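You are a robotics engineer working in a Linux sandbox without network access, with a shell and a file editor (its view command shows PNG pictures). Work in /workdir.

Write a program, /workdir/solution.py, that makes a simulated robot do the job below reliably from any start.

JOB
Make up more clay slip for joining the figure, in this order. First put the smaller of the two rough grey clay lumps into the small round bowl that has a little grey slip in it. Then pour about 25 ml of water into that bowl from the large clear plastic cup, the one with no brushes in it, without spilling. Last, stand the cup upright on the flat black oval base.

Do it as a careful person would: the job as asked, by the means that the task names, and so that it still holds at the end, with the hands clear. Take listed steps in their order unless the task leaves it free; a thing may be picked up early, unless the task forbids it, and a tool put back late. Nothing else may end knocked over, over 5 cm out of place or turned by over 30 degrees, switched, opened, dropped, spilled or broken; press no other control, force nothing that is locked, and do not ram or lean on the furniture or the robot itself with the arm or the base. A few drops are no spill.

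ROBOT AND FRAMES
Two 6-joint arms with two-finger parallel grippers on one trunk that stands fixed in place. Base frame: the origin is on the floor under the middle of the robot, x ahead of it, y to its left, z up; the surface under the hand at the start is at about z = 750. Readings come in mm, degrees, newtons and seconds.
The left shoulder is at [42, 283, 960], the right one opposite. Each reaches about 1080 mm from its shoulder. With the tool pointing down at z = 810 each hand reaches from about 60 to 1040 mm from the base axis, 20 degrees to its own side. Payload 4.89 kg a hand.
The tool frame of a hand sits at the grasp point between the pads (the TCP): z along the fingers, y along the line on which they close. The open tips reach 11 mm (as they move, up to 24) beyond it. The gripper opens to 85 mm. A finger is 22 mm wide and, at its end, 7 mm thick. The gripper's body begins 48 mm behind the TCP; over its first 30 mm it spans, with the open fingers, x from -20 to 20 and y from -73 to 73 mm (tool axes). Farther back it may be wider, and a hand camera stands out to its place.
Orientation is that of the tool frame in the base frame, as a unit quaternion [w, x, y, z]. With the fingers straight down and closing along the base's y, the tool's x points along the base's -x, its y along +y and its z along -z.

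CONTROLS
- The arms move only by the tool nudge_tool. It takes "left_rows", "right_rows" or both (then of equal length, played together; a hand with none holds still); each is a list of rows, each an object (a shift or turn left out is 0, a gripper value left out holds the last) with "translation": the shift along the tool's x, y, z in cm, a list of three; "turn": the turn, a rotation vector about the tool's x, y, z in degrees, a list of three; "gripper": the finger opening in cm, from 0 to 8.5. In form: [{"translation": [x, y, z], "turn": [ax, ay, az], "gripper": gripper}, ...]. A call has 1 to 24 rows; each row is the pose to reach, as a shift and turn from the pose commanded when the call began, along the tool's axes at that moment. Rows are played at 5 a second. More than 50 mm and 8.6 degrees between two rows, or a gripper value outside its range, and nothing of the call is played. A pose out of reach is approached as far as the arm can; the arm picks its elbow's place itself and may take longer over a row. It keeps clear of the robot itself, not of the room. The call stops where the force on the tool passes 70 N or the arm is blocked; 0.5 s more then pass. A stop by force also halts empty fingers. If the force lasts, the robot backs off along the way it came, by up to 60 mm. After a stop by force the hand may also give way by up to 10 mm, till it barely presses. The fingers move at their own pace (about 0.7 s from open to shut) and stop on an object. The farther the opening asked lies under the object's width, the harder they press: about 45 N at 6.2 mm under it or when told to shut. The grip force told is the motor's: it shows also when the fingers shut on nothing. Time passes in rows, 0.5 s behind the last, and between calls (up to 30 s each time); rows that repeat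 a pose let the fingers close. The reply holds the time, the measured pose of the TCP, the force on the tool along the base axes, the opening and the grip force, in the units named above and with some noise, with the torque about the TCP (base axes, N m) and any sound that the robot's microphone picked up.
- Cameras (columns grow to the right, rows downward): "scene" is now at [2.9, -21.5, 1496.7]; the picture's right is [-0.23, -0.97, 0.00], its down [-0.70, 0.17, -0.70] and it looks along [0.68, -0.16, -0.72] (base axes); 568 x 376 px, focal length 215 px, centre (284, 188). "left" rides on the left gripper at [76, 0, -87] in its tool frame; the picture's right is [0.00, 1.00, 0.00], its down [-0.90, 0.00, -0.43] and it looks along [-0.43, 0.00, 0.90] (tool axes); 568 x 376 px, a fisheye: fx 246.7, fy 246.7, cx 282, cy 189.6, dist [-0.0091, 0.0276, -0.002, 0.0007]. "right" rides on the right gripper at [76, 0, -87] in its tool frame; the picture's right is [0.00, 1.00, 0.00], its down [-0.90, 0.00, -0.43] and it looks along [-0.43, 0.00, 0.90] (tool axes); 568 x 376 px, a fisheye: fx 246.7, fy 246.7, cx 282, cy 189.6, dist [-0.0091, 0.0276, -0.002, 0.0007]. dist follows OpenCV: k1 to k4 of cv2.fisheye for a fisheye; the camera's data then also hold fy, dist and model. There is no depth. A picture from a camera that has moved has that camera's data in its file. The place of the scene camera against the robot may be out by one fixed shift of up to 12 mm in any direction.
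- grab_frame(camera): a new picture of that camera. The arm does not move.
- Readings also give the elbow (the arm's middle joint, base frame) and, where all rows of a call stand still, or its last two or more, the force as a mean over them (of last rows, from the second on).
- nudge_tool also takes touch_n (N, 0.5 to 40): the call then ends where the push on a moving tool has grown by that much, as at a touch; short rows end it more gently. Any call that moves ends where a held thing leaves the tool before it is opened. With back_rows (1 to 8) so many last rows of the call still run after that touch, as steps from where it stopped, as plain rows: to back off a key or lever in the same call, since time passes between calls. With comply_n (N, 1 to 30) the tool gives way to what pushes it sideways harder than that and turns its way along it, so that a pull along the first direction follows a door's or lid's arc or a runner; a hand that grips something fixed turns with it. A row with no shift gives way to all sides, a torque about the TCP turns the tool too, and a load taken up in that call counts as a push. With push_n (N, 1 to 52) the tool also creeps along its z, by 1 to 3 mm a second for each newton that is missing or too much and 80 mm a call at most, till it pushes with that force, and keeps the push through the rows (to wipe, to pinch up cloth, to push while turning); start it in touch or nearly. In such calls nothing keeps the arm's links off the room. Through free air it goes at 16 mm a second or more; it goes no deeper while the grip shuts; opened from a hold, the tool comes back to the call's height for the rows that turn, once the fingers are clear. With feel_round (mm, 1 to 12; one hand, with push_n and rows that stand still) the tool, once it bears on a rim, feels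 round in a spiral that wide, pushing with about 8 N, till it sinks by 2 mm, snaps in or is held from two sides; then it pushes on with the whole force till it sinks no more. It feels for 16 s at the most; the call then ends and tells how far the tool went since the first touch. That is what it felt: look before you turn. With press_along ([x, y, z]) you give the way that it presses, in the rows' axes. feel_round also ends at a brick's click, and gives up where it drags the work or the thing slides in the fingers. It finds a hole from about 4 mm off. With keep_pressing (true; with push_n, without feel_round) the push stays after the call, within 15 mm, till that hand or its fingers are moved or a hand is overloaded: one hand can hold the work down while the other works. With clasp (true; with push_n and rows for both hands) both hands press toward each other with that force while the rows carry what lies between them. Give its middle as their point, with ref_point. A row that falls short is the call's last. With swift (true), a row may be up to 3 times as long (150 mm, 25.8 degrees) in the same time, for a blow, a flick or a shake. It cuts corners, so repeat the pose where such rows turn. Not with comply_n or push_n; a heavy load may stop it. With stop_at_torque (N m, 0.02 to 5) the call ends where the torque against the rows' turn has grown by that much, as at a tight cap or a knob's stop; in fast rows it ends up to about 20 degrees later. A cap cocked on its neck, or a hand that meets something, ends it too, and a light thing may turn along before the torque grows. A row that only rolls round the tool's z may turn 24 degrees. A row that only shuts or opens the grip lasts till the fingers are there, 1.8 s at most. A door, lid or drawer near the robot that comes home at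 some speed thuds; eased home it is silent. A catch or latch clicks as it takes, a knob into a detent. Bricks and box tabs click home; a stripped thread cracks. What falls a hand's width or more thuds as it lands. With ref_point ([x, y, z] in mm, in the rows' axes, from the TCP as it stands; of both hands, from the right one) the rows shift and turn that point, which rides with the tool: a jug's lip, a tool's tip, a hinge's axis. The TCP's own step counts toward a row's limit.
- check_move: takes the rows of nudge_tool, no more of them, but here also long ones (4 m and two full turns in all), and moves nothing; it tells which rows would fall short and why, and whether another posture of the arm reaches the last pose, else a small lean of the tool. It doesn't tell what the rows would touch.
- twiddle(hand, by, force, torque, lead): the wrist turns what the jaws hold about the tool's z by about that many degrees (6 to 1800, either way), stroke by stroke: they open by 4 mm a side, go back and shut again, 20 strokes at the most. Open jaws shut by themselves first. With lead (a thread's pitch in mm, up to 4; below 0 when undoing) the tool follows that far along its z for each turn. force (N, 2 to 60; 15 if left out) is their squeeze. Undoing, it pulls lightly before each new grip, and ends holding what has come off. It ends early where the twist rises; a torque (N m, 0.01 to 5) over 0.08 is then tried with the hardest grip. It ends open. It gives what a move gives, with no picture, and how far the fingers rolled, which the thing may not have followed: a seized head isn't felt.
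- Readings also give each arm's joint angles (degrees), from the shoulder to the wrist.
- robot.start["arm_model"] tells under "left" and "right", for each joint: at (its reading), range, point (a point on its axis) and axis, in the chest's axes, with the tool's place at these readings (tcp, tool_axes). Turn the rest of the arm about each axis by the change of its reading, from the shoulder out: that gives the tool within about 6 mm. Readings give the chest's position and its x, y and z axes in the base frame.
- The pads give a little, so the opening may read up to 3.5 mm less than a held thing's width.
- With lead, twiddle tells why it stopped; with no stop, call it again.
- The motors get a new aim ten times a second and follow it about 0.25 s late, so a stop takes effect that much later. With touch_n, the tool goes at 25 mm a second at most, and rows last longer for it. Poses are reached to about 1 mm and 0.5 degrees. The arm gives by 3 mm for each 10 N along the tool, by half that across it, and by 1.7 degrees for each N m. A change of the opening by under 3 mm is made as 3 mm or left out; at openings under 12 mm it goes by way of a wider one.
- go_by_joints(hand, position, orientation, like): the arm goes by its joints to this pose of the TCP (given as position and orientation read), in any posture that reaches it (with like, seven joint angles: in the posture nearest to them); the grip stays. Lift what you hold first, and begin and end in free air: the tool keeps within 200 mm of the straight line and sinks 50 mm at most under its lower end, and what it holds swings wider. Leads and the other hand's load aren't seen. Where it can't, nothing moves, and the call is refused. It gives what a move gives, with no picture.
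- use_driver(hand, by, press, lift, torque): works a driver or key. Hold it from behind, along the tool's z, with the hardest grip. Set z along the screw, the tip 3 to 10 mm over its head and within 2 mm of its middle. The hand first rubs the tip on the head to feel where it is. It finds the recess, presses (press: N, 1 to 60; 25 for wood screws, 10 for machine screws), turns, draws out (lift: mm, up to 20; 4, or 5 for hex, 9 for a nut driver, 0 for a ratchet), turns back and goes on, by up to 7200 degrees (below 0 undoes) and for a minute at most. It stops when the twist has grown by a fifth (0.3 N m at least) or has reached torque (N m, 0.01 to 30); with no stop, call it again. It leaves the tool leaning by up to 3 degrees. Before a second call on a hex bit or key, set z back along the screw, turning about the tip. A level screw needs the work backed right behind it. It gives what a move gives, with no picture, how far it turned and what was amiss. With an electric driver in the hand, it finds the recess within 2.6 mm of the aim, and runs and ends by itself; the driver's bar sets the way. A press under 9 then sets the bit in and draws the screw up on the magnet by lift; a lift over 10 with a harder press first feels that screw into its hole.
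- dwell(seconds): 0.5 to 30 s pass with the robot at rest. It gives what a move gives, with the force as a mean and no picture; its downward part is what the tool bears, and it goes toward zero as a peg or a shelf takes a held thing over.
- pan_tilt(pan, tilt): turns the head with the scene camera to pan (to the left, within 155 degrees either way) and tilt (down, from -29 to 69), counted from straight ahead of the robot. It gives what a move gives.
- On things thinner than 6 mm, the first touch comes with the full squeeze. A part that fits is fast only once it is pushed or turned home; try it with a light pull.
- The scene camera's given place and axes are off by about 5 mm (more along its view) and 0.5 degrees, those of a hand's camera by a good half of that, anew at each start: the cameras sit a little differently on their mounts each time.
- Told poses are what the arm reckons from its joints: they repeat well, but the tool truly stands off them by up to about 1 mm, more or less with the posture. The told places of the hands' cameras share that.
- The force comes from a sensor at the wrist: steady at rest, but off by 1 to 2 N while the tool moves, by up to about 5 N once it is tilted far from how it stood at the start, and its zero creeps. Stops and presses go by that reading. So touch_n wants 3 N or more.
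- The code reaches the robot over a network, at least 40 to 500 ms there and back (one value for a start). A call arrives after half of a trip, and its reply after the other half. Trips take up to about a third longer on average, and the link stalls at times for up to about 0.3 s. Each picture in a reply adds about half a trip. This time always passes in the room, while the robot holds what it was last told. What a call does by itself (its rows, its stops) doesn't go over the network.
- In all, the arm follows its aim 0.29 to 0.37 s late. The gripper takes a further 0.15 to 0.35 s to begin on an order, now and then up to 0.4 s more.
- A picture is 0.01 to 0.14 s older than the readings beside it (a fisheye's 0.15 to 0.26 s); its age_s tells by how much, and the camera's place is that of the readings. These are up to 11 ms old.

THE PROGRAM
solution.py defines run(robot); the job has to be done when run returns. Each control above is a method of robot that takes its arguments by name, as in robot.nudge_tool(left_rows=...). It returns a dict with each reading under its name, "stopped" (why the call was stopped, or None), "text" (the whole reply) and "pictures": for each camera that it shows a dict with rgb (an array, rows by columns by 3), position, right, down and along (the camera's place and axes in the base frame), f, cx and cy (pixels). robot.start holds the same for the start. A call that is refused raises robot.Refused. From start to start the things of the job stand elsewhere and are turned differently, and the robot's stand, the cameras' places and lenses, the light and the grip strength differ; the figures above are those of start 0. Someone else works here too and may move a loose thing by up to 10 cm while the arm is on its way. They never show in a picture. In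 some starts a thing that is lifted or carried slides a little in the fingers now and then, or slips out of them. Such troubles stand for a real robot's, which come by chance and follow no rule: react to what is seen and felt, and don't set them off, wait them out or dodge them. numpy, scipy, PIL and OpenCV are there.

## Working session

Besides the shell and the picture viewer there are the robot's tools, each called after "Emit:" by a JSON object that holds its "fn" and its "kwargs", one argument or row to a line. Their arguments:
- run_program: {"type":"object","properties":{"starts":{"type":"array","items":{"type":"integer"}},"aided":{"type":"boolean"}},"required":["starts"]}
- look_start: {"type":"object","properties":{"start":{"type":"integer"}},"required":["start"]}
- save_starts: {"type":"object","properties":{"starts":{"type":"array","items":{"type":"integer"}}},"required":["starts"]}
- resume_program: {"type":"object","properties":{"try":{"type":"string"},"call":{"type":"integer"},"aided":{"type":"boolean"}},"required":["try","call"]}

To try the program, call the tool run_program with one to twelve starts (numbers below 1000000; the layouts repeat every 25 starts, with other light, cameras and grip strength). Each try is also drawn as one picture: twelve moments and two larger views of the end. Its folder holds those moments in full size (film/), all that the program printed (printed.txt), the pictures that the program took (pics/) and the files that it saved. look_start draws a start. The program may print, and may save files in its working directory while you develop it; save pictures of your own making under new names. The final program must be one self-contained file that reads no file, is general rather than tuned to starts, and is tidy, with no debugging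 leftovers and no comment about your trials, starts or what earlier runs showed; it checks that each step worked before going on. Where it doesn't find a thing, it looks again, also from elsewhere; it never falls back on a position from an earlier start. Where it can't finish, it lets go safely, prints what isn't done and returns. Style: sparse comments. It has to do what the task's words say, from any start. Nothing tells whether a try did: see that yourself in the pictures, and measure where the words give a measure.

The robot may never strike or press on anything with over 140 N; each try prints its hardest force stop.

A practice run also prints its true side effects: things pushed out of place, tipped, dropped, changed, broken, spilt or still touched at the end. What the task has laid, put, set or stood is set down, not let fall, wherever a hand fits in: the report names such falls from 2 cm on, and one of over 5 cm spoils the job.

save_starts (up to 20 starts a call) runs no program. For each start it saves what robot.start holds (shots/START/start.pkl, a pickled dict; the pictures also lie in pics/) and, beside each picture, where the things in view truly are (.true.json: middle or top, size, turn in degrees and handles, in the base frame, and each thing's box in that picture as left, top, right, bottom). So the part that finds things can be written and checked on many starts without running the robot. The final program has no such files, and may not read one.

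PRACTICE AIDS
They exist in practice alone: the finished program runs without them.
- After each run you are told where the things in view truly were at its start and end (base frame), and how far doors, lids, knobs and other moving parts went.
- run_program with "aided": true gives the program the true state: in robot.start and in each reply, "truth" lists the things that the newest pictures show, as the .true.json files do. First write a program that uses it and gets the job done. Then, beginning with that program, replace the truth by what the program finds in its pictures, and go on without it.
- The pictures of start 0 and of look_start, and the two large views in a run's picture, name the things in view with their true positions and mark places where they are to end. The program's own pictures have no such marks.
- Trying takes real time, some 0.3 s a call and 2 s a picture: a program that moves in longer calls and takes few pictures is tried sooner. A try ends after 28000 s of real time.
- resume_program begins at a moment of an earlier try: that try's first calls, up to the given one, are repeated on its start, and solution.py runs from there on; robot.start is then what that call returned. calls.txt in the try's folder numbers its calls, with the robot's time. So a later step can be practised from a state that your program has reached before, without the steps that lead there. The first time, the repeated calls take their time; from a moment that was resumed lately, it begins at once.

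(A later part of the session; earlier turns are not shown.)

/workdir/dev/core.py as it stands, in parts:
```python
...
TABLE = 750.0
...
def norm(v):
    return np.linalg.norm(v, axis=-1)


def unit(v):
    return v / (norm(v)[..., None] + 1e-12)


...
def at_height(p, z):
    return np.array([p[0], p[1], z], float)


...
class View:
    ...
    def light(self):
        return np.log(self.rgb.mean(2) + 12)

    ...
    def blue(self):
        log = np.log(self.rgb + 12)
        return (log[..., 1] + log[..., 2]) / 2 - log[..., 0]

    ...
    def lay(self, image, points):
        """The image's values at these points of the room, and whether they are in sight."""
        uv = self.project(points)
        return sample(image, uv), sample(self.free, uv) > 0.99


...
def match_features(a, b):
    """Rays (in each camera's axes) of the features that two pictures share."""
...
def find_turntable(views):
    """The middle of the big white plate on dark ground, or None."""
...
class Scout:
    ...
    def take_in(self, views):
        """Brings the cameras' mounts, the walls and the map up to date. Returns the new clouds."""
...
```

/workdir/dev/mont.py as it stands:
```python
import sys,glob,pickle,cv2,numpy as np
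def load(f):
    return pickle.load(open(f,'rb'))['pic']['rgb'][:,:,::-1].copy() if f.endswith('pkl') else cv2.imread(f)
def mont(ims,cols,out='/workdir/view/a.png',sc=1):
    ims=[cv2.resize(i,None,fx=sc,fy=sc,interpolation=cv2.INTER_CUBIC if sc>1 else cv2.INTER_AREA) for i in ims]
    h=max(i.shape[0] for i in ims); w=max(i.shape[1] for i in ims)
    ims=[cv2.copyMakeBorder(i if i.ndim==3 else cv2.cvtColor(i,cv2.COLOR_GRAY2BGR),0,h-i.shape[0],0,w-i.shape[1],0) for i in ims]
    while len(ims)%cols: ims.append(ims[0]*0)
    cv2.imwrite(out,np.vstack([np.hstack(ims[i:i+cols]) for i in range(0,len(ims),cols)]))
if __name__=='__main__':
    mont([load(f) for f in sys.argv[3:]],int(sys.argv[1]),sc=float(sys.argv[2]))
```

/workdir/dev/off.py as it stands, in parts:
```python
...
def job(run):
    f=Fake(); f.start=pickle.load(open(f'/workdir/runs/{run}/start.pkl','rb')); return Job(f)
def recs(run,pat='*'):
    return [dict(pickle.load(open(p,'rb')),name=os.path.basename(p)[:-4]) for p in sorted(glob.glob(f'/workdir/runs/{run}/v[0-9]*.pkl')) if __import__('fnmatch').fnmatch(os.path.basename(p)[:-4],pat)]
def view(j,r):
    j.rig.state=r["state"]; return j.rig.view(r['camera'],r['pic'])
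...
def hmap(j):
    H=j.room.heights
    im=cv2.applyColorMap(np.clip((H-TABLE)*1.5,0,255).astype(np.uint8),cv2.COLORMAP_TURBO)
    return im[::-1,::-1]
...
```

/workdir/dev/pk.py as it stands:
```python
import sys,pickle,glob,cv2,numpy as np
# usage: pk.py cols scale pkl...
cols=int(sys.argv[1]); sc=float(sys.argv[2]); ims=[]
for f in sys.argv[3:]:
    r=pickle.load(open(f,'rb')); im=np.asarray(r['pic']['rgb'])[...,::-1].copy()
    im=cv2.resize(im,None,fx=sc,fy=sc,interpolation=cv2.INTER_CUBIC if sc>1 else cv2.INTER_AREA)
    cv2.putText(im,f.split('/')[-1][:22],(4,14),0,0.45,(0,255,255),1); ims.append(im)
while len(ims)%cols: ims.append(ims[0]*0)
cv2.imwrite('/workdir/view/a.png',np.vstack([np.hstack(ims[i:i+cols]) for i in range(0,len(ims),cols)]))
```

```bash
cd /workdir; sed -n 260,530p src/50_job.py; for f in dev/rec.py dev/e7.py dev/bare.py dev/off.py dev/build.sh; do echo "## $f"; cat $f; done
```

```text
    def set_hold(self, foot, axes):
        """Notes how the cup sits in the hand, given its pose in the tool's axes."""
        self.hold, balls = (foot, axes), cup_balls()
        return np.c_[foot + balls[:, :3] @ axes.T, balls[:, 3]]

    def upright(self, foot, azimuth):
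        """The hand's pose that holds the cup upright with its foot here."""
        r = pointing(azimuth, GRIP_PITCH)
        r = spin(np.degrees(np.cross(r @ self.hold[1][:, 2], UP))) @ r
        return foot - r @ self.hold[0], r

    def least_margin(self, hand, poses, tool=None):
        return self.rig.margins(hand, *map(np.array, zip(*poses)), True, tool).min()

    @staticmethod
    def way_out(p, r):
        """The poses by which the open hand leaves the cup."""
        return [(p - back * r[:, 2] + up * UP, r) for back, up in WAY_OUT]

    def plan_grasp(self, foot, shunned):
        """The hand and azimuth with most room to take the cup, pour from it and stand it."""
        axes = pointing(0, GRIP_PITCH).T
        load = self.set_hold(axes @ (-UP * GRIP_HEIGHT) + [0, 0, GRIP_SHORT], axes)
        loaded, options = np.vstack([hand_balls(74), load]), []
        for hand in HANDS:
            later = self.plan_stand(hand, self.base, loaded)[0]
            if not self.poured:
                later = min(later, self.plan_pour(hand, loaded)[0])
            natural = bearing(foot - self.rig.arms[hand].base)
            for azimuth in natural + np.arange(-120, 121, 3):
                p, r = self.upright(foot, azimuth)
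                poses = self.way_out(p, r) + [(p + up * UP, r) for up in (50, 100, 150)]
                room = min(self.least_margin(hand, poses, hand_balls(OPEN)), 30) - abs(azimuth - natural) / 40
                room -= sum(8 * max(0, 1 - norm(heading(azimuth) - heading(a)) / 0.25) for a in shunned)
                options.append((room + min(later - 5, 0), hand, azimuth))
        rating, hand, azimuth = max(options)
        print("grasp", round(rating, 1), hand, round(azimuth), np.round(max(o for o in options if o[1] != hand)[::2]))  # dbg
        if rating < -6:
            raise Halt("no room to take the cup and pour from it")
        return hand, azimuth

    def reach_cup(self, hand, foot, azimuth):
        """Brings the open fingers round the cup. Returns its foot, or None if they did not get there."""
        rig = self.rig
        if rig.width(hand) < OPEN - 1:
            rig.grip(hand, OPEN)
        rig.travel(hand, *self.way_out(*self.upright(foot, azimuth))[-1], True)
        for leg in (3, 2, 1, 0):
            poses = self.way_out(*self.upright(foot, azimuth))
            touched = rig.slide(hand, *poses[leg], **({"touch_n": 4} if leg < 3 else {}))
            view = rig.look(hand).unmasked()
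            seen, axes, share = fit_cup(view, foot, spin(UP * azimuth), 3.0, standing=True)
            print("reach", leg, bool(touched), seen - foot, round(share, 2))  # dbg
            if touched or share < 0.6 or norm(seen - foot) > (3.5, 3.5, 6, 10)[leg]:
                for pose in poses[leg + 1:]:
                    rig.slide(hand, *pose, step=8)
                return None
            foot = at_height(seen, foot[2])
        self.rings = rings_as_seen(view, foot, axes)
        return foot

    def squeeze_cup(self, hand):
        """Closes on the thin cup firmly enough to hold it, and no more."""
        width = 73.0
        for _ in range(5):
            self.rig.grip(hand, 79)
            self.rig.grip(hand, width)
            force = self.rig.squeeze(hand)
            print("squeeze", width, self.rig.width(hand), force)  # dbg
            if 5.5 < force < 11:
                return True
            width = max(width + np.clip((force - 8) / 3.5, -1.5, 2), 69.5)
        return False

    def take_cup(self, level=TABLE):
        rig, shunned = self.rig, []
        for _ in range(5):
            near = self.cup
            self.cup = self.scout.seek("clear cup", lambda *where: find_cup(*where, level), near)
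            for spot in (near, self.cup):
                self.room.mark(spot, CUP_RING + 10, TABLE)
            if norm((self.cup - near)[:2]) > 8:
                shunned = []
            hand, azimuth = self.plan_grasp(at_height(self.cup, level), shunned)
            shunned.append(azimuth)
            foot = self.reach_cup(hand, at_height(self.cup, level), azimuth)
            if foot is None:
                continue
            if self.squeeze_cup(hand):
                p, r = rig.pose(hand)
                rig.load[hand] = self.set_hold((foot - p) @ r, r.T @ spin(UP * azimuth))
                self.hand, self.cup_home = hand, foot
                rig.slide(hand, p + UP * 20, r, step=4)
                if rig.holding(hand):
                    self.watch_cup()
                    rig.slide(hand, p + UP * 150, r)
                    return
                rig.slide(hand, p, r, touch_n=4)
            self.open_on_cup(hand)
        raise Halt("the cup could not be taken")

    def open_on_cup(self, hand):
        rig = self.rig
        rig.grip(hand, OPEN)
        rig.load[hand], self.hand = np.zeros((0, 4)), None
        P, R = path_through(self.way_out(*rig.pose(hand)), 8)
        rig.move(hand, P[1:], R[1:])

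    def watch_cup(self):
        """Looks how the cup sits in the fingers now. Returns the picture and the cup's pose."""
        rig, hand = self.rig, self.hand
        for spread in (2.0, 4.0, 7.0):
            if not rig.holding(hand):
                raise Halt("the cup slipped out of the fingers")
            view, (p, r) = rig.look(hand).unmasked(), rig.pose(hand)
            foot, axes, share = fit_cup(view, p + r @ self.hold[0], r @ self.hold[1], spread, self.rings)
            foot, axes, share = fit_cup(view, foot, axes, 1.0, self.rings)
            r0 = pointing(0, GRIP_PITCH) @ r.T  # dbg
            print("  watch", round(share, 2), (r0 @ (foot - p)).round(1), (r0 @ axes[:, 2] * 57.3).round(1)[:2], rig.squeeze(hand))  # dbg
            if share > 0.75:
                rig.load[hand] = self.set_hold((foot - p) @ r, r.T @ axes)
                break
        return view, p + r @ self.hold[0], r @ self.hold[1]

    def carry_cup(self, p, r):
        self.rig.travel(self.hand, p, r, step=20, turn=5)

    def look_past_cup(self, name, finder, near):
        """Finds a thing near where it was, with the cup held to one side of it."""
        rig, hand = self.rig, self.hand
        here, axes = rig.pose(hand)
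        for height in (110, 170, 250):
            poses = [self.upright(at_height(near, TABLE + height) + heading(a + side) * (70 + 0.7 * height), a)
                     for a in bearing(axes[:, 2]) + np.arange(-90, 91, 30) for side in (-105, 105)]
            poses = [pose for pose in poses if self.least_margin(hand, [pose]) > 20]
            poses.sort(key=lambda pose: norm(pose[0] - here) + 100 * norm(pose[1][:, 2] - axes[:, 2]))
            for pose in poses[:1] + poses[-1:]:
                self.carry_cup(*pose)
                found = finder([rig.look(hand)], near, 130)
                print("past", name, near, found)  # dbg
                if found is not None:
                    return found
        raise Halt(f"the {name} was not found again")

    # ------------------------------------------------------------ pouring

    def pouring_pose(self, plan, tilt):
        """The cup tipped sideways, with its lip over the bowl."""
        azimuth, side, lift = plan
        way, (p, r) = heading(azimuth + side), self.upright(np.zeros(3), azimuth)
        tipped = spin(np.cross(UP, way) * tilt)
        lip = at_height(self.bowl - way * (8 + 40 * max(0, 1 - tilt / 55)),
                        BOWL_TOP + lift + max(3 + 140 * np.cos(np.radians(tilt + 8)), 14))
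        return lip + tipped @ (p - way * CUP_RING - UP * CUP_HEIGHT), tipped @ r

    def reading_pose(self, plan, tilt=20):
        """The cup tipped forward, so that the camera looks in on the water."""
        p, r = self.pouring_pose(plan, 0)
        return p + 25 * UP - 20 * heading(plan[0]), spin(heading(plan[0] + 90) * tilt) @ r

    def plan_pour(self, hand, tool=None):
        natural, options = bearing(self.bowl - self.rig.arms[hand].base), []
        for turn, side, lift in itertools.product(range(-90, 91, 10), (-90, -75, -60, 60, 75, 90), (0, 12)):
            plan = natural + turn, side, lift
            poses = [self.reading_pose(plan)] + [self.pouring_pose(plan, t) for t in (0, 20, 40, 55, 68, 80)]
            room = min(self.least_margin(hand, poses, tool), 14)
            options.append((room - (90 - abs(side)) / 12 - lift / 2 - abs(turn) / 60, plan))
        return max(options)

    def measure_water(self, plan):
        readings = []
        for tilt in (20, 14, 8, 17, 11):
            self.rig.slide(self.hand, *self.reading_pose(plan, tilt), settle=5)
            volume, clear = read_water(*self.watch_cup())
            print("water", tilt, round(volume, 1), round(clear, 2))  # dbg
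            if clear > 0.2:
                readings.append(volume)
            if len(readings) >= 2 and np.diff(np.sort(readings)).min() < 1.5:
                break
        if not readings:
            raise Halt("the water in the cup could not be seen")
        return np.median(readings)

    def tip(self, plan, start, end, step):
        tilts = np.linspace(start, end, int(abs(end - start) / step) + 2)[1:]
        return self.rig.move(self.hand, *zip(*[self.pouring_pose(plan, t) for t in tilts]))

    def pour_to(self, plan, tilt):
        """Tips the cup this far and back. False if the bowl had moved and nothing was poured."""
        rig, hand = self.rig, self.hand
        rig.slide(hand, *self.pouring_pose(plan, 0))
        now, ready = 0, True
        for stop in (tilt - 38, tilt - 14):
            ready = not self.tip(plan, now, stop, 3)
            now, seen = stop, find_bowl([rig.look(hand)], self.bowl, 30)
            print("bowl", stop, self.bowl, seen)  # dbg
            ready = ready and seen is not None and norm((seen - self.bowl)[:2]) < 7
            if not ready:
                break
            self.bowl = seen
        if ready and not self.tip(plan, now, tilt - 7, 1.5) and not self.tip(plan, tilt - 7, tilt, 0.5):
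            now = tilt
            rig.wait(4)
            rig.look(hand)
        self.tip(plan, now, 0, 3)
        return ready

    def start_pouring(self):
        rating, plan = self.plan_pour(self.hand)
        print("pour plan", rating, plan)  # dbg
        if rating < -5:
            raise Halt("no room to pour")
        self.carry_cup(*self.pouring_pose(plan, 0))
        return plan

    def pour_water(self):
        """Pours in stages, and learns from each how far the cup has to be tipped."""
        plan = self.start_pouring()
        full, poured, extra = self.measure_water(plan), 0, 0.5
        for _ in range(8):
            tilt = tilt_holding(full - (WATER if poured > 3 else 0.6 * WATER)) + extra
            if not self.pour_to(plan, tilt):
                self.room.mark(self.bowl, BOWL_RING + 5, TABLE)
                self.bowl = self.look_past_cup("slip bowl", find_bowl, self.bowl)
                self.room.mark(self.bowl, BOWL_RING + 3, BOWL_TOP)
                plan = self.start_pouring()
                continue
            poured = full - self.measure_water(plan)
            print("POUR", round(tilt, 1), "extra", round(extra, 1), "full", round(full, 1), "poured", round(poured, 1), "->", round(tilt - tilt_holding(full - poured), 1))  # dbg
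            if poured > WATER - 2.5:
                self.poured = True
                return
            extra = tilt - tilt_holding(full - poured) if poured > 3 else extra + 1.5
        raise Halt(f"only {poured:.0f} ml of water were poured")

    # ------------------------------------------------------------ standing the cup

    def plan_stand(self, hand, foot, tool=None):
        natural, options = bearing(foot - self.rig.arms[hand].base), []
        for turn in range(-140, 141, 7):
            p, r = self.upright(foot, natural + turn)
            room = min(self.least_margin(hand, self.way_out(p, r), hand_balls(OPEN)),
                       self.least_margin(hand, [(p + up * UP, r) for up in (35, 120)], tool), 25)
            options.append((room - abs(turn) / 40, natural + turn))
        return max(options)

    def set_cup_down(self, foot):
        rig, hand = self.rig, self.hand
        rating, azimuth = self.plan_stand(hand, foot)
        print("stand", rating, azimuth)  # dbg
        if rating < -3:
            raise Halt("no room to stand the cup")
        self.carry_cup(*self.upright(foot + 45 * UP, azimuth))
        self.watch_cup()
        rig.look(hand)
        rig.slide(hand, *self.upright(foot + 8 * UP, azimuth), step=6)
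        self.watch_cup()
        touched = rig.slide(hand, *self.upright(foot - 12 * UP, azimuth), step=1.5, touch_n=3.5)
        p, r = rig.pose(hand)
        print("down", touched, p + r @ self.hold[0] - foot, rig.state[hand + "_contact_force"], rig.squeeze(hand))  # dbg
        self.open_on_cup(hand)
        self.cup = foot + CUP_HEIGHT * UP

    def stand_cup(self):
        self.base = self.look_past_cup("oval base", find_base, self.base)
        self.set_cup_down(self.base)


## dev/rec.py
import pickle as _pk, time as _time
np.set_printoptions(precision=2,suppress=True,linewidth=160)
import builtins as _b
_now=[0]
def print(*a):
    t=' '.join(str(round(float(x),2)) if isinstance(x,(float,np.floating)) else str(x) for x in a).replace('np.float64','')
    open('log.txt','a').write(f'{_now[0]:.0f} {t}\n')
    if t.startswith(('POUR','STOP','SHORT','Not done','END','Done')): _b.print(t[:200])
class Rec:
    def __init__(s,r):
        s._r=r; s.start=r.start; s.Refused=r.Refused; s.last=r.start; s.n=0; s.tag=''
        _pk.dump(dict(r.start),open('start.pkl','wb'))
    def __getattr__(s,name):
        f=getattr(s._r,name)
        def g(**k):
            o=f(**k)
            if name=='grab_frame':
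                s.n+=1
                import sys
                fr=sys._getframe(2); tag=fr.f_code.co_name+'-'+fr.f_back.f_code.co_name
                _pk.dump(dict(camera=k['camera'],pic=o['pictures'][k['camera']],state={a:b for a,b in s.last.items() if a not in('pictures','arm_model')},truth=o.get('truth')),open(f'v{s.n:03d}_{k["camera"][0]}_{tag}.pkl'.replace('<','').replace('>',''),'wb'))
            elif name!='check_move':
                s.last=o; _now[0]=o['time']
                if o.get('stopped') and 'as much as was asked' not in o['stopped']: print('STOP',o['time'],o['stopped'])
            return o
        return g
## dev/e7.py
def run(robot):
    j=Job(Rec(robot)); t=_time.time()
    j.get_bearings()
    j.put_lump_in_bowl(); print('lump done')
    j.take_cup(); print('cup taken')
    j.pour_water(); print('poured')
    j.stand_cup(); print('stood')
    V=j.scout.look_round(j.cup); print('END',find_cup(V,j.cup,150,BASE_TOP),j.base,find_base(V,j.base,100))
## dev/bare.py
def bare(robot):
    rig=Rig.__new__(Rig); rig.robot=robot; rig.state=robot.start; rig.make_way=lambda *a:None
    return rig
MOUNT=np.array([-1.22,-1.94,1.73,-0.31,-0.03,-0.25])
def oval(robot):
    v=View(robot.grab_frame(camera='right')['pictures']['right'],MOUNT,np.zeros((0,3)),np.zeros(0))
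    foot=np.array([780,-147.,750]); B=spin(UP*39)
    def curves(x): return foot+(CUP_RINGS*[1+x[2]/45,1+x[3]/45,1]+[x[0],x[1],x[4]])@B.T
    x=np.zeros(5)
    for k in range(2): x,s=fit_lines([v],lambda v:v.light,curves,x,[2,2,1.5,1.5,0.05],2)
    return round(float(76.4+2*(x[3]-0.52)*38.2/45.6),1)
## dev/off.py
import sys; sys.path.insert(0,'/workdir/dev')
from core import *; import pickle,glob,time,os
from mont import mont
np.set_printoptions(precision=2,suppress=True,linewidth=170)
class Fake: pass
def job(run):
    f=Fake(); f.start=pickle.load(open(f'/workdir/runs/{run}/start.pkl','rb')); return Job(f)
def recs(run,pat='*'):
    return [dict(pickle.load(open(p,'rb')),name=os.path.basename(p)[:-4]) for p in sorted(glob.glob(f'/workdir/runs/{run}/v[0-9]*.pkl')) if __import__('fnmatch').fnmatch(os.path.basename(p)[:-4],pat)]
def view(j,r):
    j.rig.state=r["state"]; return j.rig.view(r['camera'],r['pic'])
def surveyed(run,n=16):
    j=job(run); j.truth={}
    j.plate=find_turntable([v[0] for v in j.views.values()])
    for r in recs(run,'*add_view*')[:n]:
        v=view(j,r); h=r['camera']
        j.pairs[h]+=[match_features(o,v) for o in j.views[h] if 50<norm(o.place-v.place)<270]
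        j.views[h].append(v)
        for t in r['truth'] or []: j.truth.setdefault(t['name'],np.array(t['centre']))
    return j
def hmap(j):
    H=j.room.heights
    im=cv2.applyColorMap(np.clip((H-TABLE)*1.5,0,255).astype(np.uint8),cv2.COLORMAP_TURBO)
    return im[::-1,::-1]
def rebuilt(run):
    j=job(run); sc=j.scout
    R=recs(run,'*snap*'); n=sum('survey' in r['name'] for r in R)+3
    for r in R:
        v=view(j,r); sc.pairs+=[match_features(o,v) for o in sc.views if o.mount is v.mount and 50<norm(o.place-v.place)<270]; sc.views.append(v)
    sc.plate=find_turntable(sc.views); sc.outward=unit(at_height(sc.plate,0)); sc.take_in(sc.views[5:n]); sc.take_in(sc.views[-4:])
    j.bowl=find_bowl(sc.views[:n],sc.plate,500); j.cup=find_cup(sc.views,sc.plate,500); j.base=find_base(sc.views,sc.plate,650)
    j.room.mark(j.bowl,BOWL_RING+12,TABLE); j.room.mark(j.bowl,BOWL_RING+3,BOWL_TOP); j.room.mark(j.cup,CUP_RING+10,TABLE)
    return j
def why(j,hand,poses,tool,flipped=True):
    P,R=map(np.array,zip(*poses)); arm=j.rig.arms[hand]; Q=arm.solve(P,R,flipped); c,r=arm.balls(Q,tool)
    g=j.room.clearance(c)-r; g[:,:7]=999; i,k=np.unravel_index(g.argmin(),g.shape)
    return f'room {g.min():.0f} pose{i} ball{k-39} at {c[i,k].round()} own {arm.own_gap(c,r).min():.0f} slack {arm.slack(Q).min():.0f}'
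## dev/build.sh
#!/bin/bash
cd /workdir; cat src/*.py > dev/core.py; cat dev/core.py "$@" > solution.py; python3 -m py_compile solution.py
```

```bash
cd /workdir; ls runs; ls runs/014_start11 | head -80; cat runs/014_start11/log.txt; cat runs/014_start11/calls.txt | tail -90
```

```text
003_start2
004_start2
005_start2
006_start2
007_start2
008_start2
009_start0
009_start1
009_start11
009_start14
010_start11
010_start14
010_start2
010_start20
011_start11
011_start2
012_start11
013_start0
014_start11
014_start2
015_start2
016_start2
017_start2
018_start2
019_start2
020_start2
021_start2
022_start2
calls.txt
film
film.png
log.txt
pics
printed.txt
solution.py
start.pkl
v001_l_snap-survey.pkl
v002_r_snap-survey.pkl
v003_r_snap-survey.pkl
v004_r_snap-survey.pkl
v005_r_snap-survey.pkl
v006_r_snap-survey.pkl
v007_r_snap-survey.pkl
v008_r_snap-survey.pkl
v009_r_snap-survey.pkl
v010_r_snap-survey.pkl
v011_r_snap-survey.pkl
v012_r_snap-survey.pkl
v013_r_snap-survey.pkl
v014_r_snap-survey.pkl
v015_r_snap-survey.pkl
v016_r_snap-survey.pkl
v017_r_take_lump-put_lump_in_bowl.pkl
v018_r_carry_lump-put_lump_in_bowl.pkl
v019_r_lump_in_bowl-put_lump_in_bowl.pkl
v020_r_snap-look_round.pkl
v021_r_snap-look_round.pkl
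v022_r_snap-look_round.pkl
v023_r_snap-look_round.pkl
v024_r_reach_cup-take_cup.pkl
v025_r_reach_cup-take_cup.pkl
v026_r_reach_cup-take_cup.pkl
v027_r_reach_cup-take_cup.pkl
v028_r_watch_cup-take_cup.pkl
v029_r_watch_cup-measure_water.pkl
v030_r_watch_cup-measure_water.pkl
v031_r_pour_to-pour_water.pkl
v032_r_pour_to-pour_water.pkl
v033_r_pour_to-pour_water.pkl
v034_r_watch_cup-measure_water.pkl
v035_r_watch_cup-measure_water.pkl
v036_r_look_past_cup-stand_cup.pkl
v037_r_look_past_cup-stand_cup.pkl
v038_r_look_past_cup-stand_cup.pkl
v039_r_look_past_cup-stand_cup.pkl
v040_r_look_past_cup-stand_cup.pkl
v041_r_look_past_cup-stand_cup.pkl
52 lump Lump(area=2450.0, middle=array([ 499.  , -891.76,    0.  ]), top=(832.7013279805975), narrow=(163.49433278543592)) [((-68.7), 'left', (-106.50566721456408)), ((1.0), 'right', (-94.50566721456407))]
73 match 0.91 0 -2
79 grip 55 55.2 0.1
81 grip 50 50.5 0.2
83 grip 45 45.3 0.4
85 grip 40 40.0 3.1
92 carried None 40.0 2.3
92 bowl [ 614.79 -717.17  789.03] [ 615.17 -717.51  790.  ]
96 release [ 615.7 -717.9  797.5] 40.0 2.9 46.83
108 in bowl [ 614.72 -717.23  790.  ] 0.09
108 lump done
118 grasp 0.3 right -89 [-137.  -76.]
132 reach 3 False [-1.55  0.72  0.12] 0.96
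136 reach 2 False [-0.19  0.23  0.29] 0.95
138 reach 1 False [-0.27 -0.22  0.06] 0.9
140 reach 0 False [-0.04 -0.15 -0.04] 0.9
145 squeeze 73.0 74.7 7.7
147   watch 0.88 [  7.9  -2.2 -60.2] [-0.7 -0. ] 7.4
150 cup taken
150 pour plan 10.59 ((-18.183583066408442), -60, 0)
162   watch 0.98 [  7.3  -1.5 -61. ] [-0.9  0.6] 6.6
162 water 20 92.5 0.49
164   watch 0.94 [  7.2  -1.8 -61.1] [-0.8  0.8] 7.2
164 water 14 92.3 0.52
169 bowl 27.95 [ 614.72 -717.23  790.  ] [ 612.24 -718.82  790.  ]
172 bowl 51.95 [ 612.24 -718.82  790.  ] [ 611.82 -718.15  790.  ]
191   watch 0.96 [  7.9  -1.8 -61. ] [-1.2  0.7] 7.0
191 water 20 67.9 0.45
194   watch 0.94 [  7.5  -1.4 -61.1] [-1.   0.7] 6.9
194 water 14 67.8 0.55
194 POUR 66.0 extra 0.5 full 92.4 poured 24.5 -> -0.9
194 poured
199 past oval base [  66.15 -885.2   759.  ] None
203 past oval base [  66.15 -885.2   759.  ] None
208 past oval base [  66.15 -885.2   759.  ] None
212 past oval base [  66.15 -885.2   759.  ] None
218 past oval base [  66.15 -885.2   759.  ] None
225 past oval base [  66.15 -885.2   759.  ] None
21 35.3 s nudge_tool
22 35.4 s grab_frame
23 38.7 s nudge_tool
24 38.8 s grab_frame
25 42.2 s nudge_tool
26 42.3 s grab_frame
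27 45.7 s nudge_tool
28 45.8 s grab_frame
29 49.0 s nudge_tool
30 49.1 s grab_frame
31 52.2 s nudge_tool
32 52.3 s grab_frame
33 70.8 s nudge_tool
34 72.9 s nudge_tool
35 73.0 s grab_frame
36 74.8 s nudge_tool
37 76.9 s nudge_tool
38 79.0 s nudge_tool
39 81.0 s nudge_tool
40 83.1 s nudge_tool
41 85.2 s nudge_tool
42 87.1 s nudge_tool
43 91.9 s nudge_tool
44 91.9 s grab_frame
45 93.7 s nudge_tool
46 95.8 s nudge_tool
47 97.8 s nudge_tool
48 99.1 s nudge_tool
49 101.0 s nudge_tool
50 103.9 s nudge_tool
51 106.2 s nudge_tool
52 108.3 s nudge_tool
53 108.3 s grab_frame
54 112.3 s nudge_tool
55 112.4 s grab_frame
56 114.5 s nudge_tool
57 114.6 s grab_frame
58 116.1 s nudge_tool
59 116.2 s grab_frame
60 118.2 s nudge_tool
61 118.4 s grab_frame
62 123.6 s nudge_tool
63 128.5 s go_by_joints
64 129.8 s nudge_tool
65 131.9 s nudge_tool
66 132.0 s grab_frame
67 135.7 s nudge_tool
68 135.7 s grab_frame
69 138.2 s nudge_tool
70 138.3 s grab_frame
71 140.2 s nudge_tool
72 140.3 s grab_frame
73 142.6 s nudge_tool
74 144.7 s nudge_tool
75 146.6 s nudge_tool
76 146.7 s grab_frame
77 150.0 s nudge_tool
78 155.9 s nudge_tool
79 158.6 s nudge_tool
80 161.7 s nudge_tool
81 161.8 s grab_frame
82 164.1 s nudge_tool
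83 164.1 s grab_frame
84 166.2 s nudge_tool
85 169.1 s nudge_tool
86 169.2 s grab_frame
87 172.1 s nudge_tool
88 172.2 s grab_frame
89 174.2 s nudge_tool
90 178.1 s nudge_tool
91 182.7 s dwell
92 182.8 s grab_frame
93 188.1 s nudge_tool
94 191.3 s nudge_tool
95 191.4 s grab_frame
96 193.7 s nudge_tool
97 193.8 s grab_frame
98 199.0 s nudge_tool
99 199.1 s grab_frame
100 203.1 s nudge_tool
101 203.1 s grab_frame
102 207.5 s nudge_tool
103 207.6 s grab_frame
104 212.3 s nudge_tool
105 212.4 s grab_frame
106 217.9 s nudge_tool
107 218.0 s grab_frame
108 223.5 s nudge_tool
109 225.4 s nudge_tool
110 225.5 s grab_frame
```

View /workdir/start0/pics/000_scene.png

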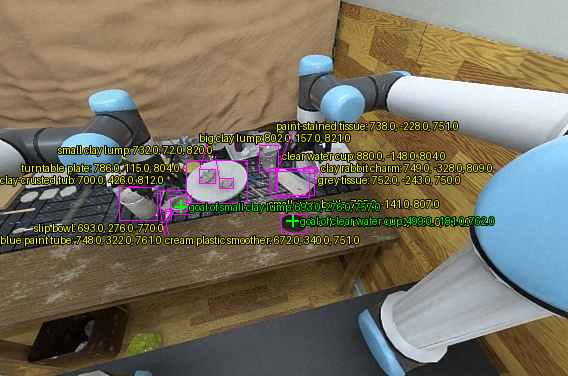

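View /workdir/runs/014_start11/film.png

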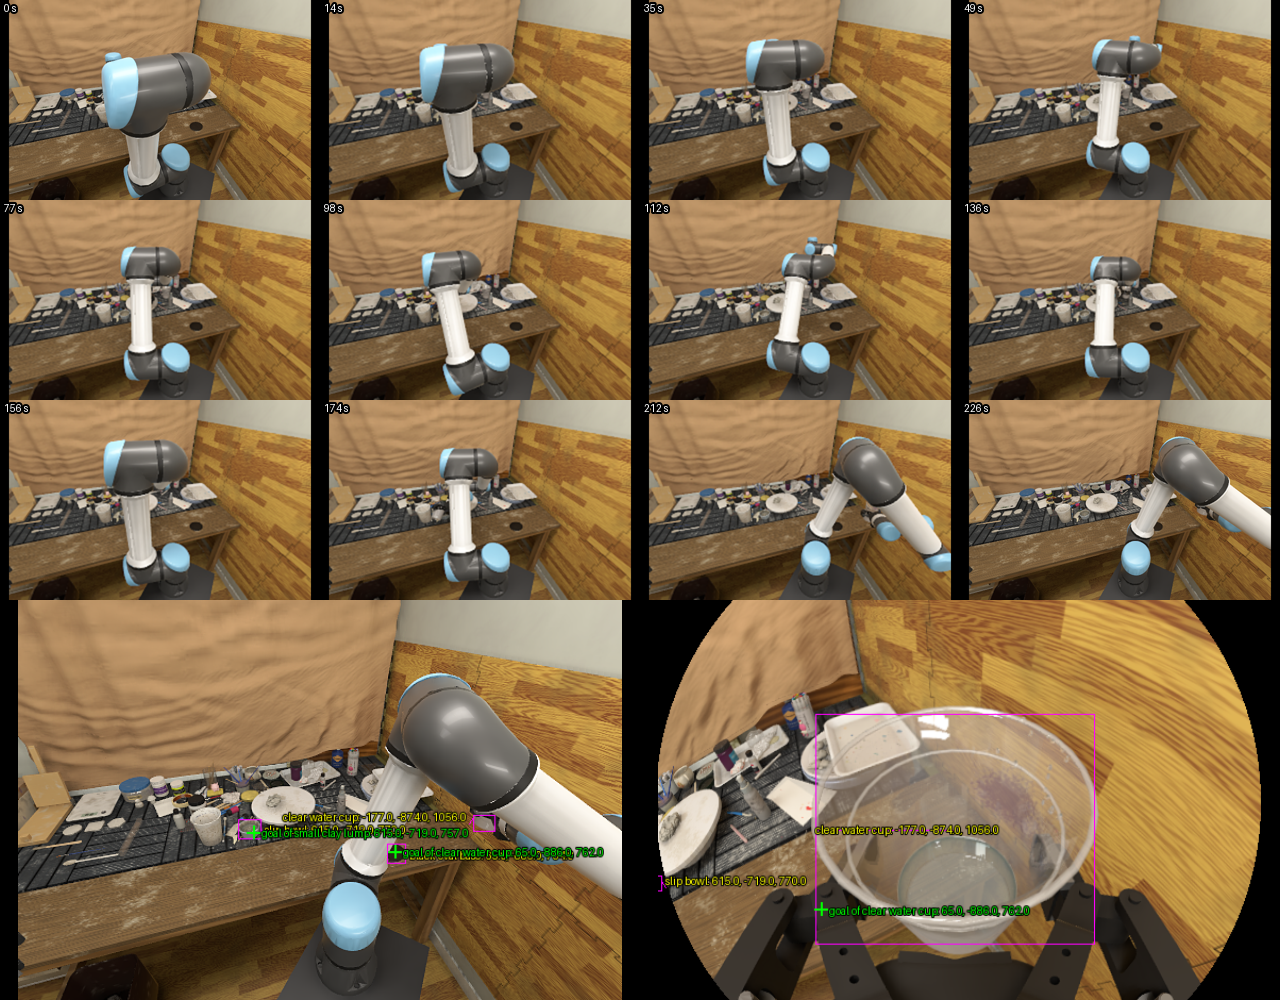

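```bash
cd /workdir; cat runs/014_start2/log.txt; cat runs/014_start11/printed.txt; ls runs/014_start11/film; python3 dev/pk.py 3 1 runs/014_start11/v02[89]*.pkl runs/014_start11/v03[1-4]*.pkl
```

```text
48 lump Lump(area=2162.5, middle=array([632.19,  74.94,   0.  ]), top=(832.5385654801047), narrow=(-152.90598855232705)) [((2.3), 'left', (-62.90598855232705)), ((1.0), 'right', (117.09401144767294))]
67 match 0.76 2 -2
73 grip 55 55.1 0.1
75 grip 50 50.4 0.0
78 grip 45 45.2 0.3
80 grip 40 39.5 2.4
86 carried None 39.5 2.3
86 bowl [591.62 277.81 790.14] [592.54 278.02 790.  ]
90 release [592.1 278.4 796.9] 39.5 2.2 45.17
104 in bowl [591.67 277.83 790.  ] 0.09
104 lump done
113 grasp 10.4 right 39 [  3. -44.]
126 reach 3 False [ 0.01 -1.48  0.83] 0.98
130 reach 2 False [0.42 0.3  0.55] 0.9
132 reach 1 False [0.01 0.02 0.76] 0.95
134 reach 0 False [-0.17 -0.11  0.35] 0.97
139 STOP 138.8 stopped in row 5 (right hand): the held thing left the tool; the commanded pose is now the measured one
140 squeeze 73.0 73.6 1.1
144 squeeze 71.5 72.3 5.9
147   watch 0.52 [ 12.4   3.  -58.5] [-2.1 -0.8] 8.2
147   watch 0.89 [ -4.9   0.6 -67.7] [9.7 0.6] 8.2
150 cup taken
150 pour plan 8.22 ((42.70158492014862), -60, 0)
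165   watch 0.99 [ -4.4   0.1 -67.7] [9.5 0.8] 8.1
165 water 20 82.5 0.42
167   watch 1.0 [ -4.4   0.6 -68.5] [9.6 0.8] 8.6
167 water 14 84.0 0.56
172 bowl 29.31 [591.67 277.83 790.  ] [591.94 277.36 790.  ]
175 bowl 53.31 [591.94 277.36 790.  ] [591.79 276.73 790.  ]
194   watch 1.0 [ -4.1   0.3 -68.2] [9.6 0.8] 7.7
194 water 20 67.0 0.46
197   watch 1.0 [ -4.3   0.4 -68.2] [9.6 0.7] 7.5
197 water 14 68.5 0.55
197 POUR 67.3 extra 0.5 full 83.2 poured 15.5 -> 0.4
203 bowl 30.8 [591.79 276.73 790.  ] [592.04 277.56 790.  ]
206 bowl 54.8 [592.04 277.56 790.  ] [591.85 276.78 790.  ]
226   watch 0.55 [ -6.7   0.2 -66.3] [8.3 1. ] 11.6
226   watch 0.7 [ 14.8  -6.1 -76.2] [-3.8  7.3] 11.6
226   watch 0.99 [ 25.4  -8.9 -82.7] [-7.4  6.2] 11.6
226 water 20 63.5 0.19
229   watch 0.99 [ 24.9  -9.4 -82.9] [-7.2  6.4] 12.1
229 water 14 66.9 0.16
231   watch 0.99 [ 25.3  -8.9 -82.8] [-7.4  6.1] 12.1
231 water 8 63.9 0.14
234   watch 0.99 [ 25.3  -9.3 -82.7] [-7.5  6.4] 11.9
234 water 17 67.8 0.19
236   watch 0.99 [ 25.4  -9.1 -82.4] [-7.4  6.3] 12.0
236 water 11 65.9 0.15
POUR 66.0 extra 0.5 full 92.4 poured 24.5 -> -0.9
Traceback (most recent call last):
  File "solution.py", line 1484, in run
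    j.stand_cup(); print('stood')
    ~~~~~~~~~~~^^
  File "solution.py", line 1448, in stand_cup
    self.base = self.look_past_cup("oval base", find_base, self.base)
                ~~~~~~~~~~~~~~~~~~^^^^^^^^^^^^^^^^^^^^^^^^^^^^^^^^^^^
  File "solution.py", line 1326, in look_past_cup
    raise Halt(f"the {name} was not found again")
<run_path>.Halt: the oval base was not found again
00_0s.png
01_14s.png
02_35s.png
03_49s.png
04_77s.png
05_98s.png
06_112s.png
07_136s.png
08_156s.png
09_174s.png
10_212s.png
11_226s.png
```

View /workdir/view/a.png

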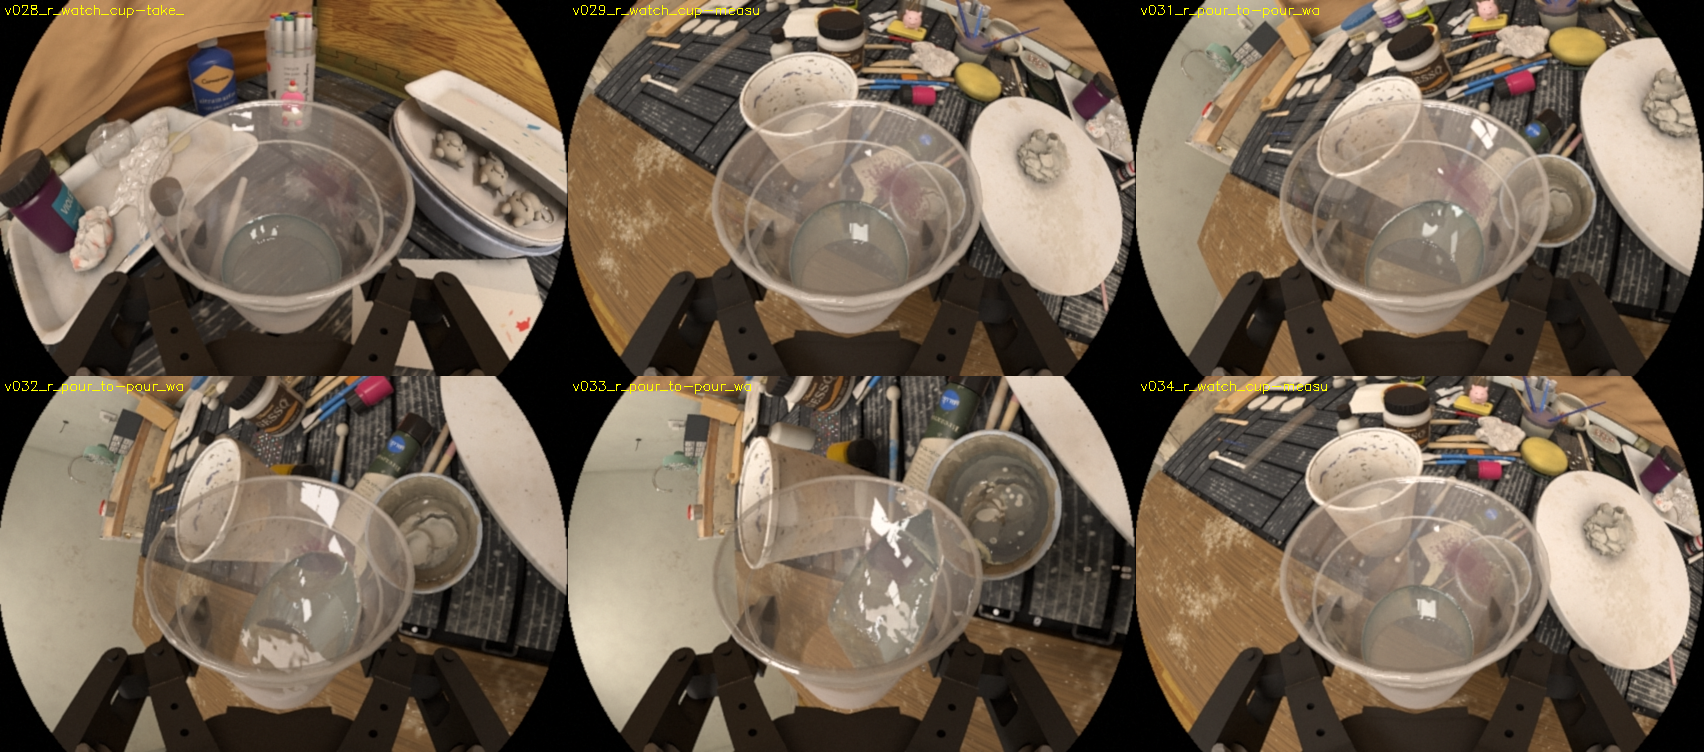

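```bash
cd /workdir
cat > dev/t20.py <<'E'
from off import *
import sys
ims=[]
for run in ('014_start2','014_start11'):
    j=job(run); sc=j.scout
    R=recs(run,'*snap-survey*')
    for r in R:
        v=view(j,r); sc.pairs+=[match_features(o,v) for o in sc.views if o.mount is v.mount and 50<norm(o.place-v.place)<270]; sc.views.append(v)
    sc.plate=find_turntable(sc.views); sc.outward=unit(at_height(sc.plate,0)); cl=sc.take_in(sc.views[5:])
    room=j.room
    lev=np.zeros((300,300))
    for c in cl:
        c=c[np.abs(c[:,2]-TABLE)<3]
        i=np.round((c-room.corner)[:,:2]/5).astype(int); i=i[((i>=0)&(i<300)).all(1)]
        f=np.zeros((300,300)); f[tuple(i.T)]=1; lev+=f
    cells=np.dstack([np.indices((300,300)).transpose(1,2,0)*5.+room.corner[:2],np.full((300,300),TABLE)])
    L=[v.lay(v.blue-np.median(v.blue[v.light>np.percentile(v.light[v.free>0],92)]),cells) for v in sc.views[5:]]
    b=np.ma.median(np.ma.array([l[0] for l in L],mask=[~l[1] for l in L]),0).filled(0)
    ims+=[hmap(j),cv2.cvtColor(np.clip(lev*60,0,255).astype(np.uint8),cv2.COLOR_GRAY2BGR)[::-1,::-1],cv2.applyColorMap(np.clip(128-b*300,0,255).astype(np.uint8),cv2.COLORMAP_TURBO)[::-1,::-1]]
im=np.vstack([np.hstack(ims[:3]),np.hstack(ims[3:])]); cv2.imwrite('/workdir/view/a.png',cv2.resize(im,None,fx=1.4,fy=1.4))
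E
cd dev; time python3 t20.py
```

```text
real	0m19.219s
user	0m22.154s
sys	0m2.138s
```

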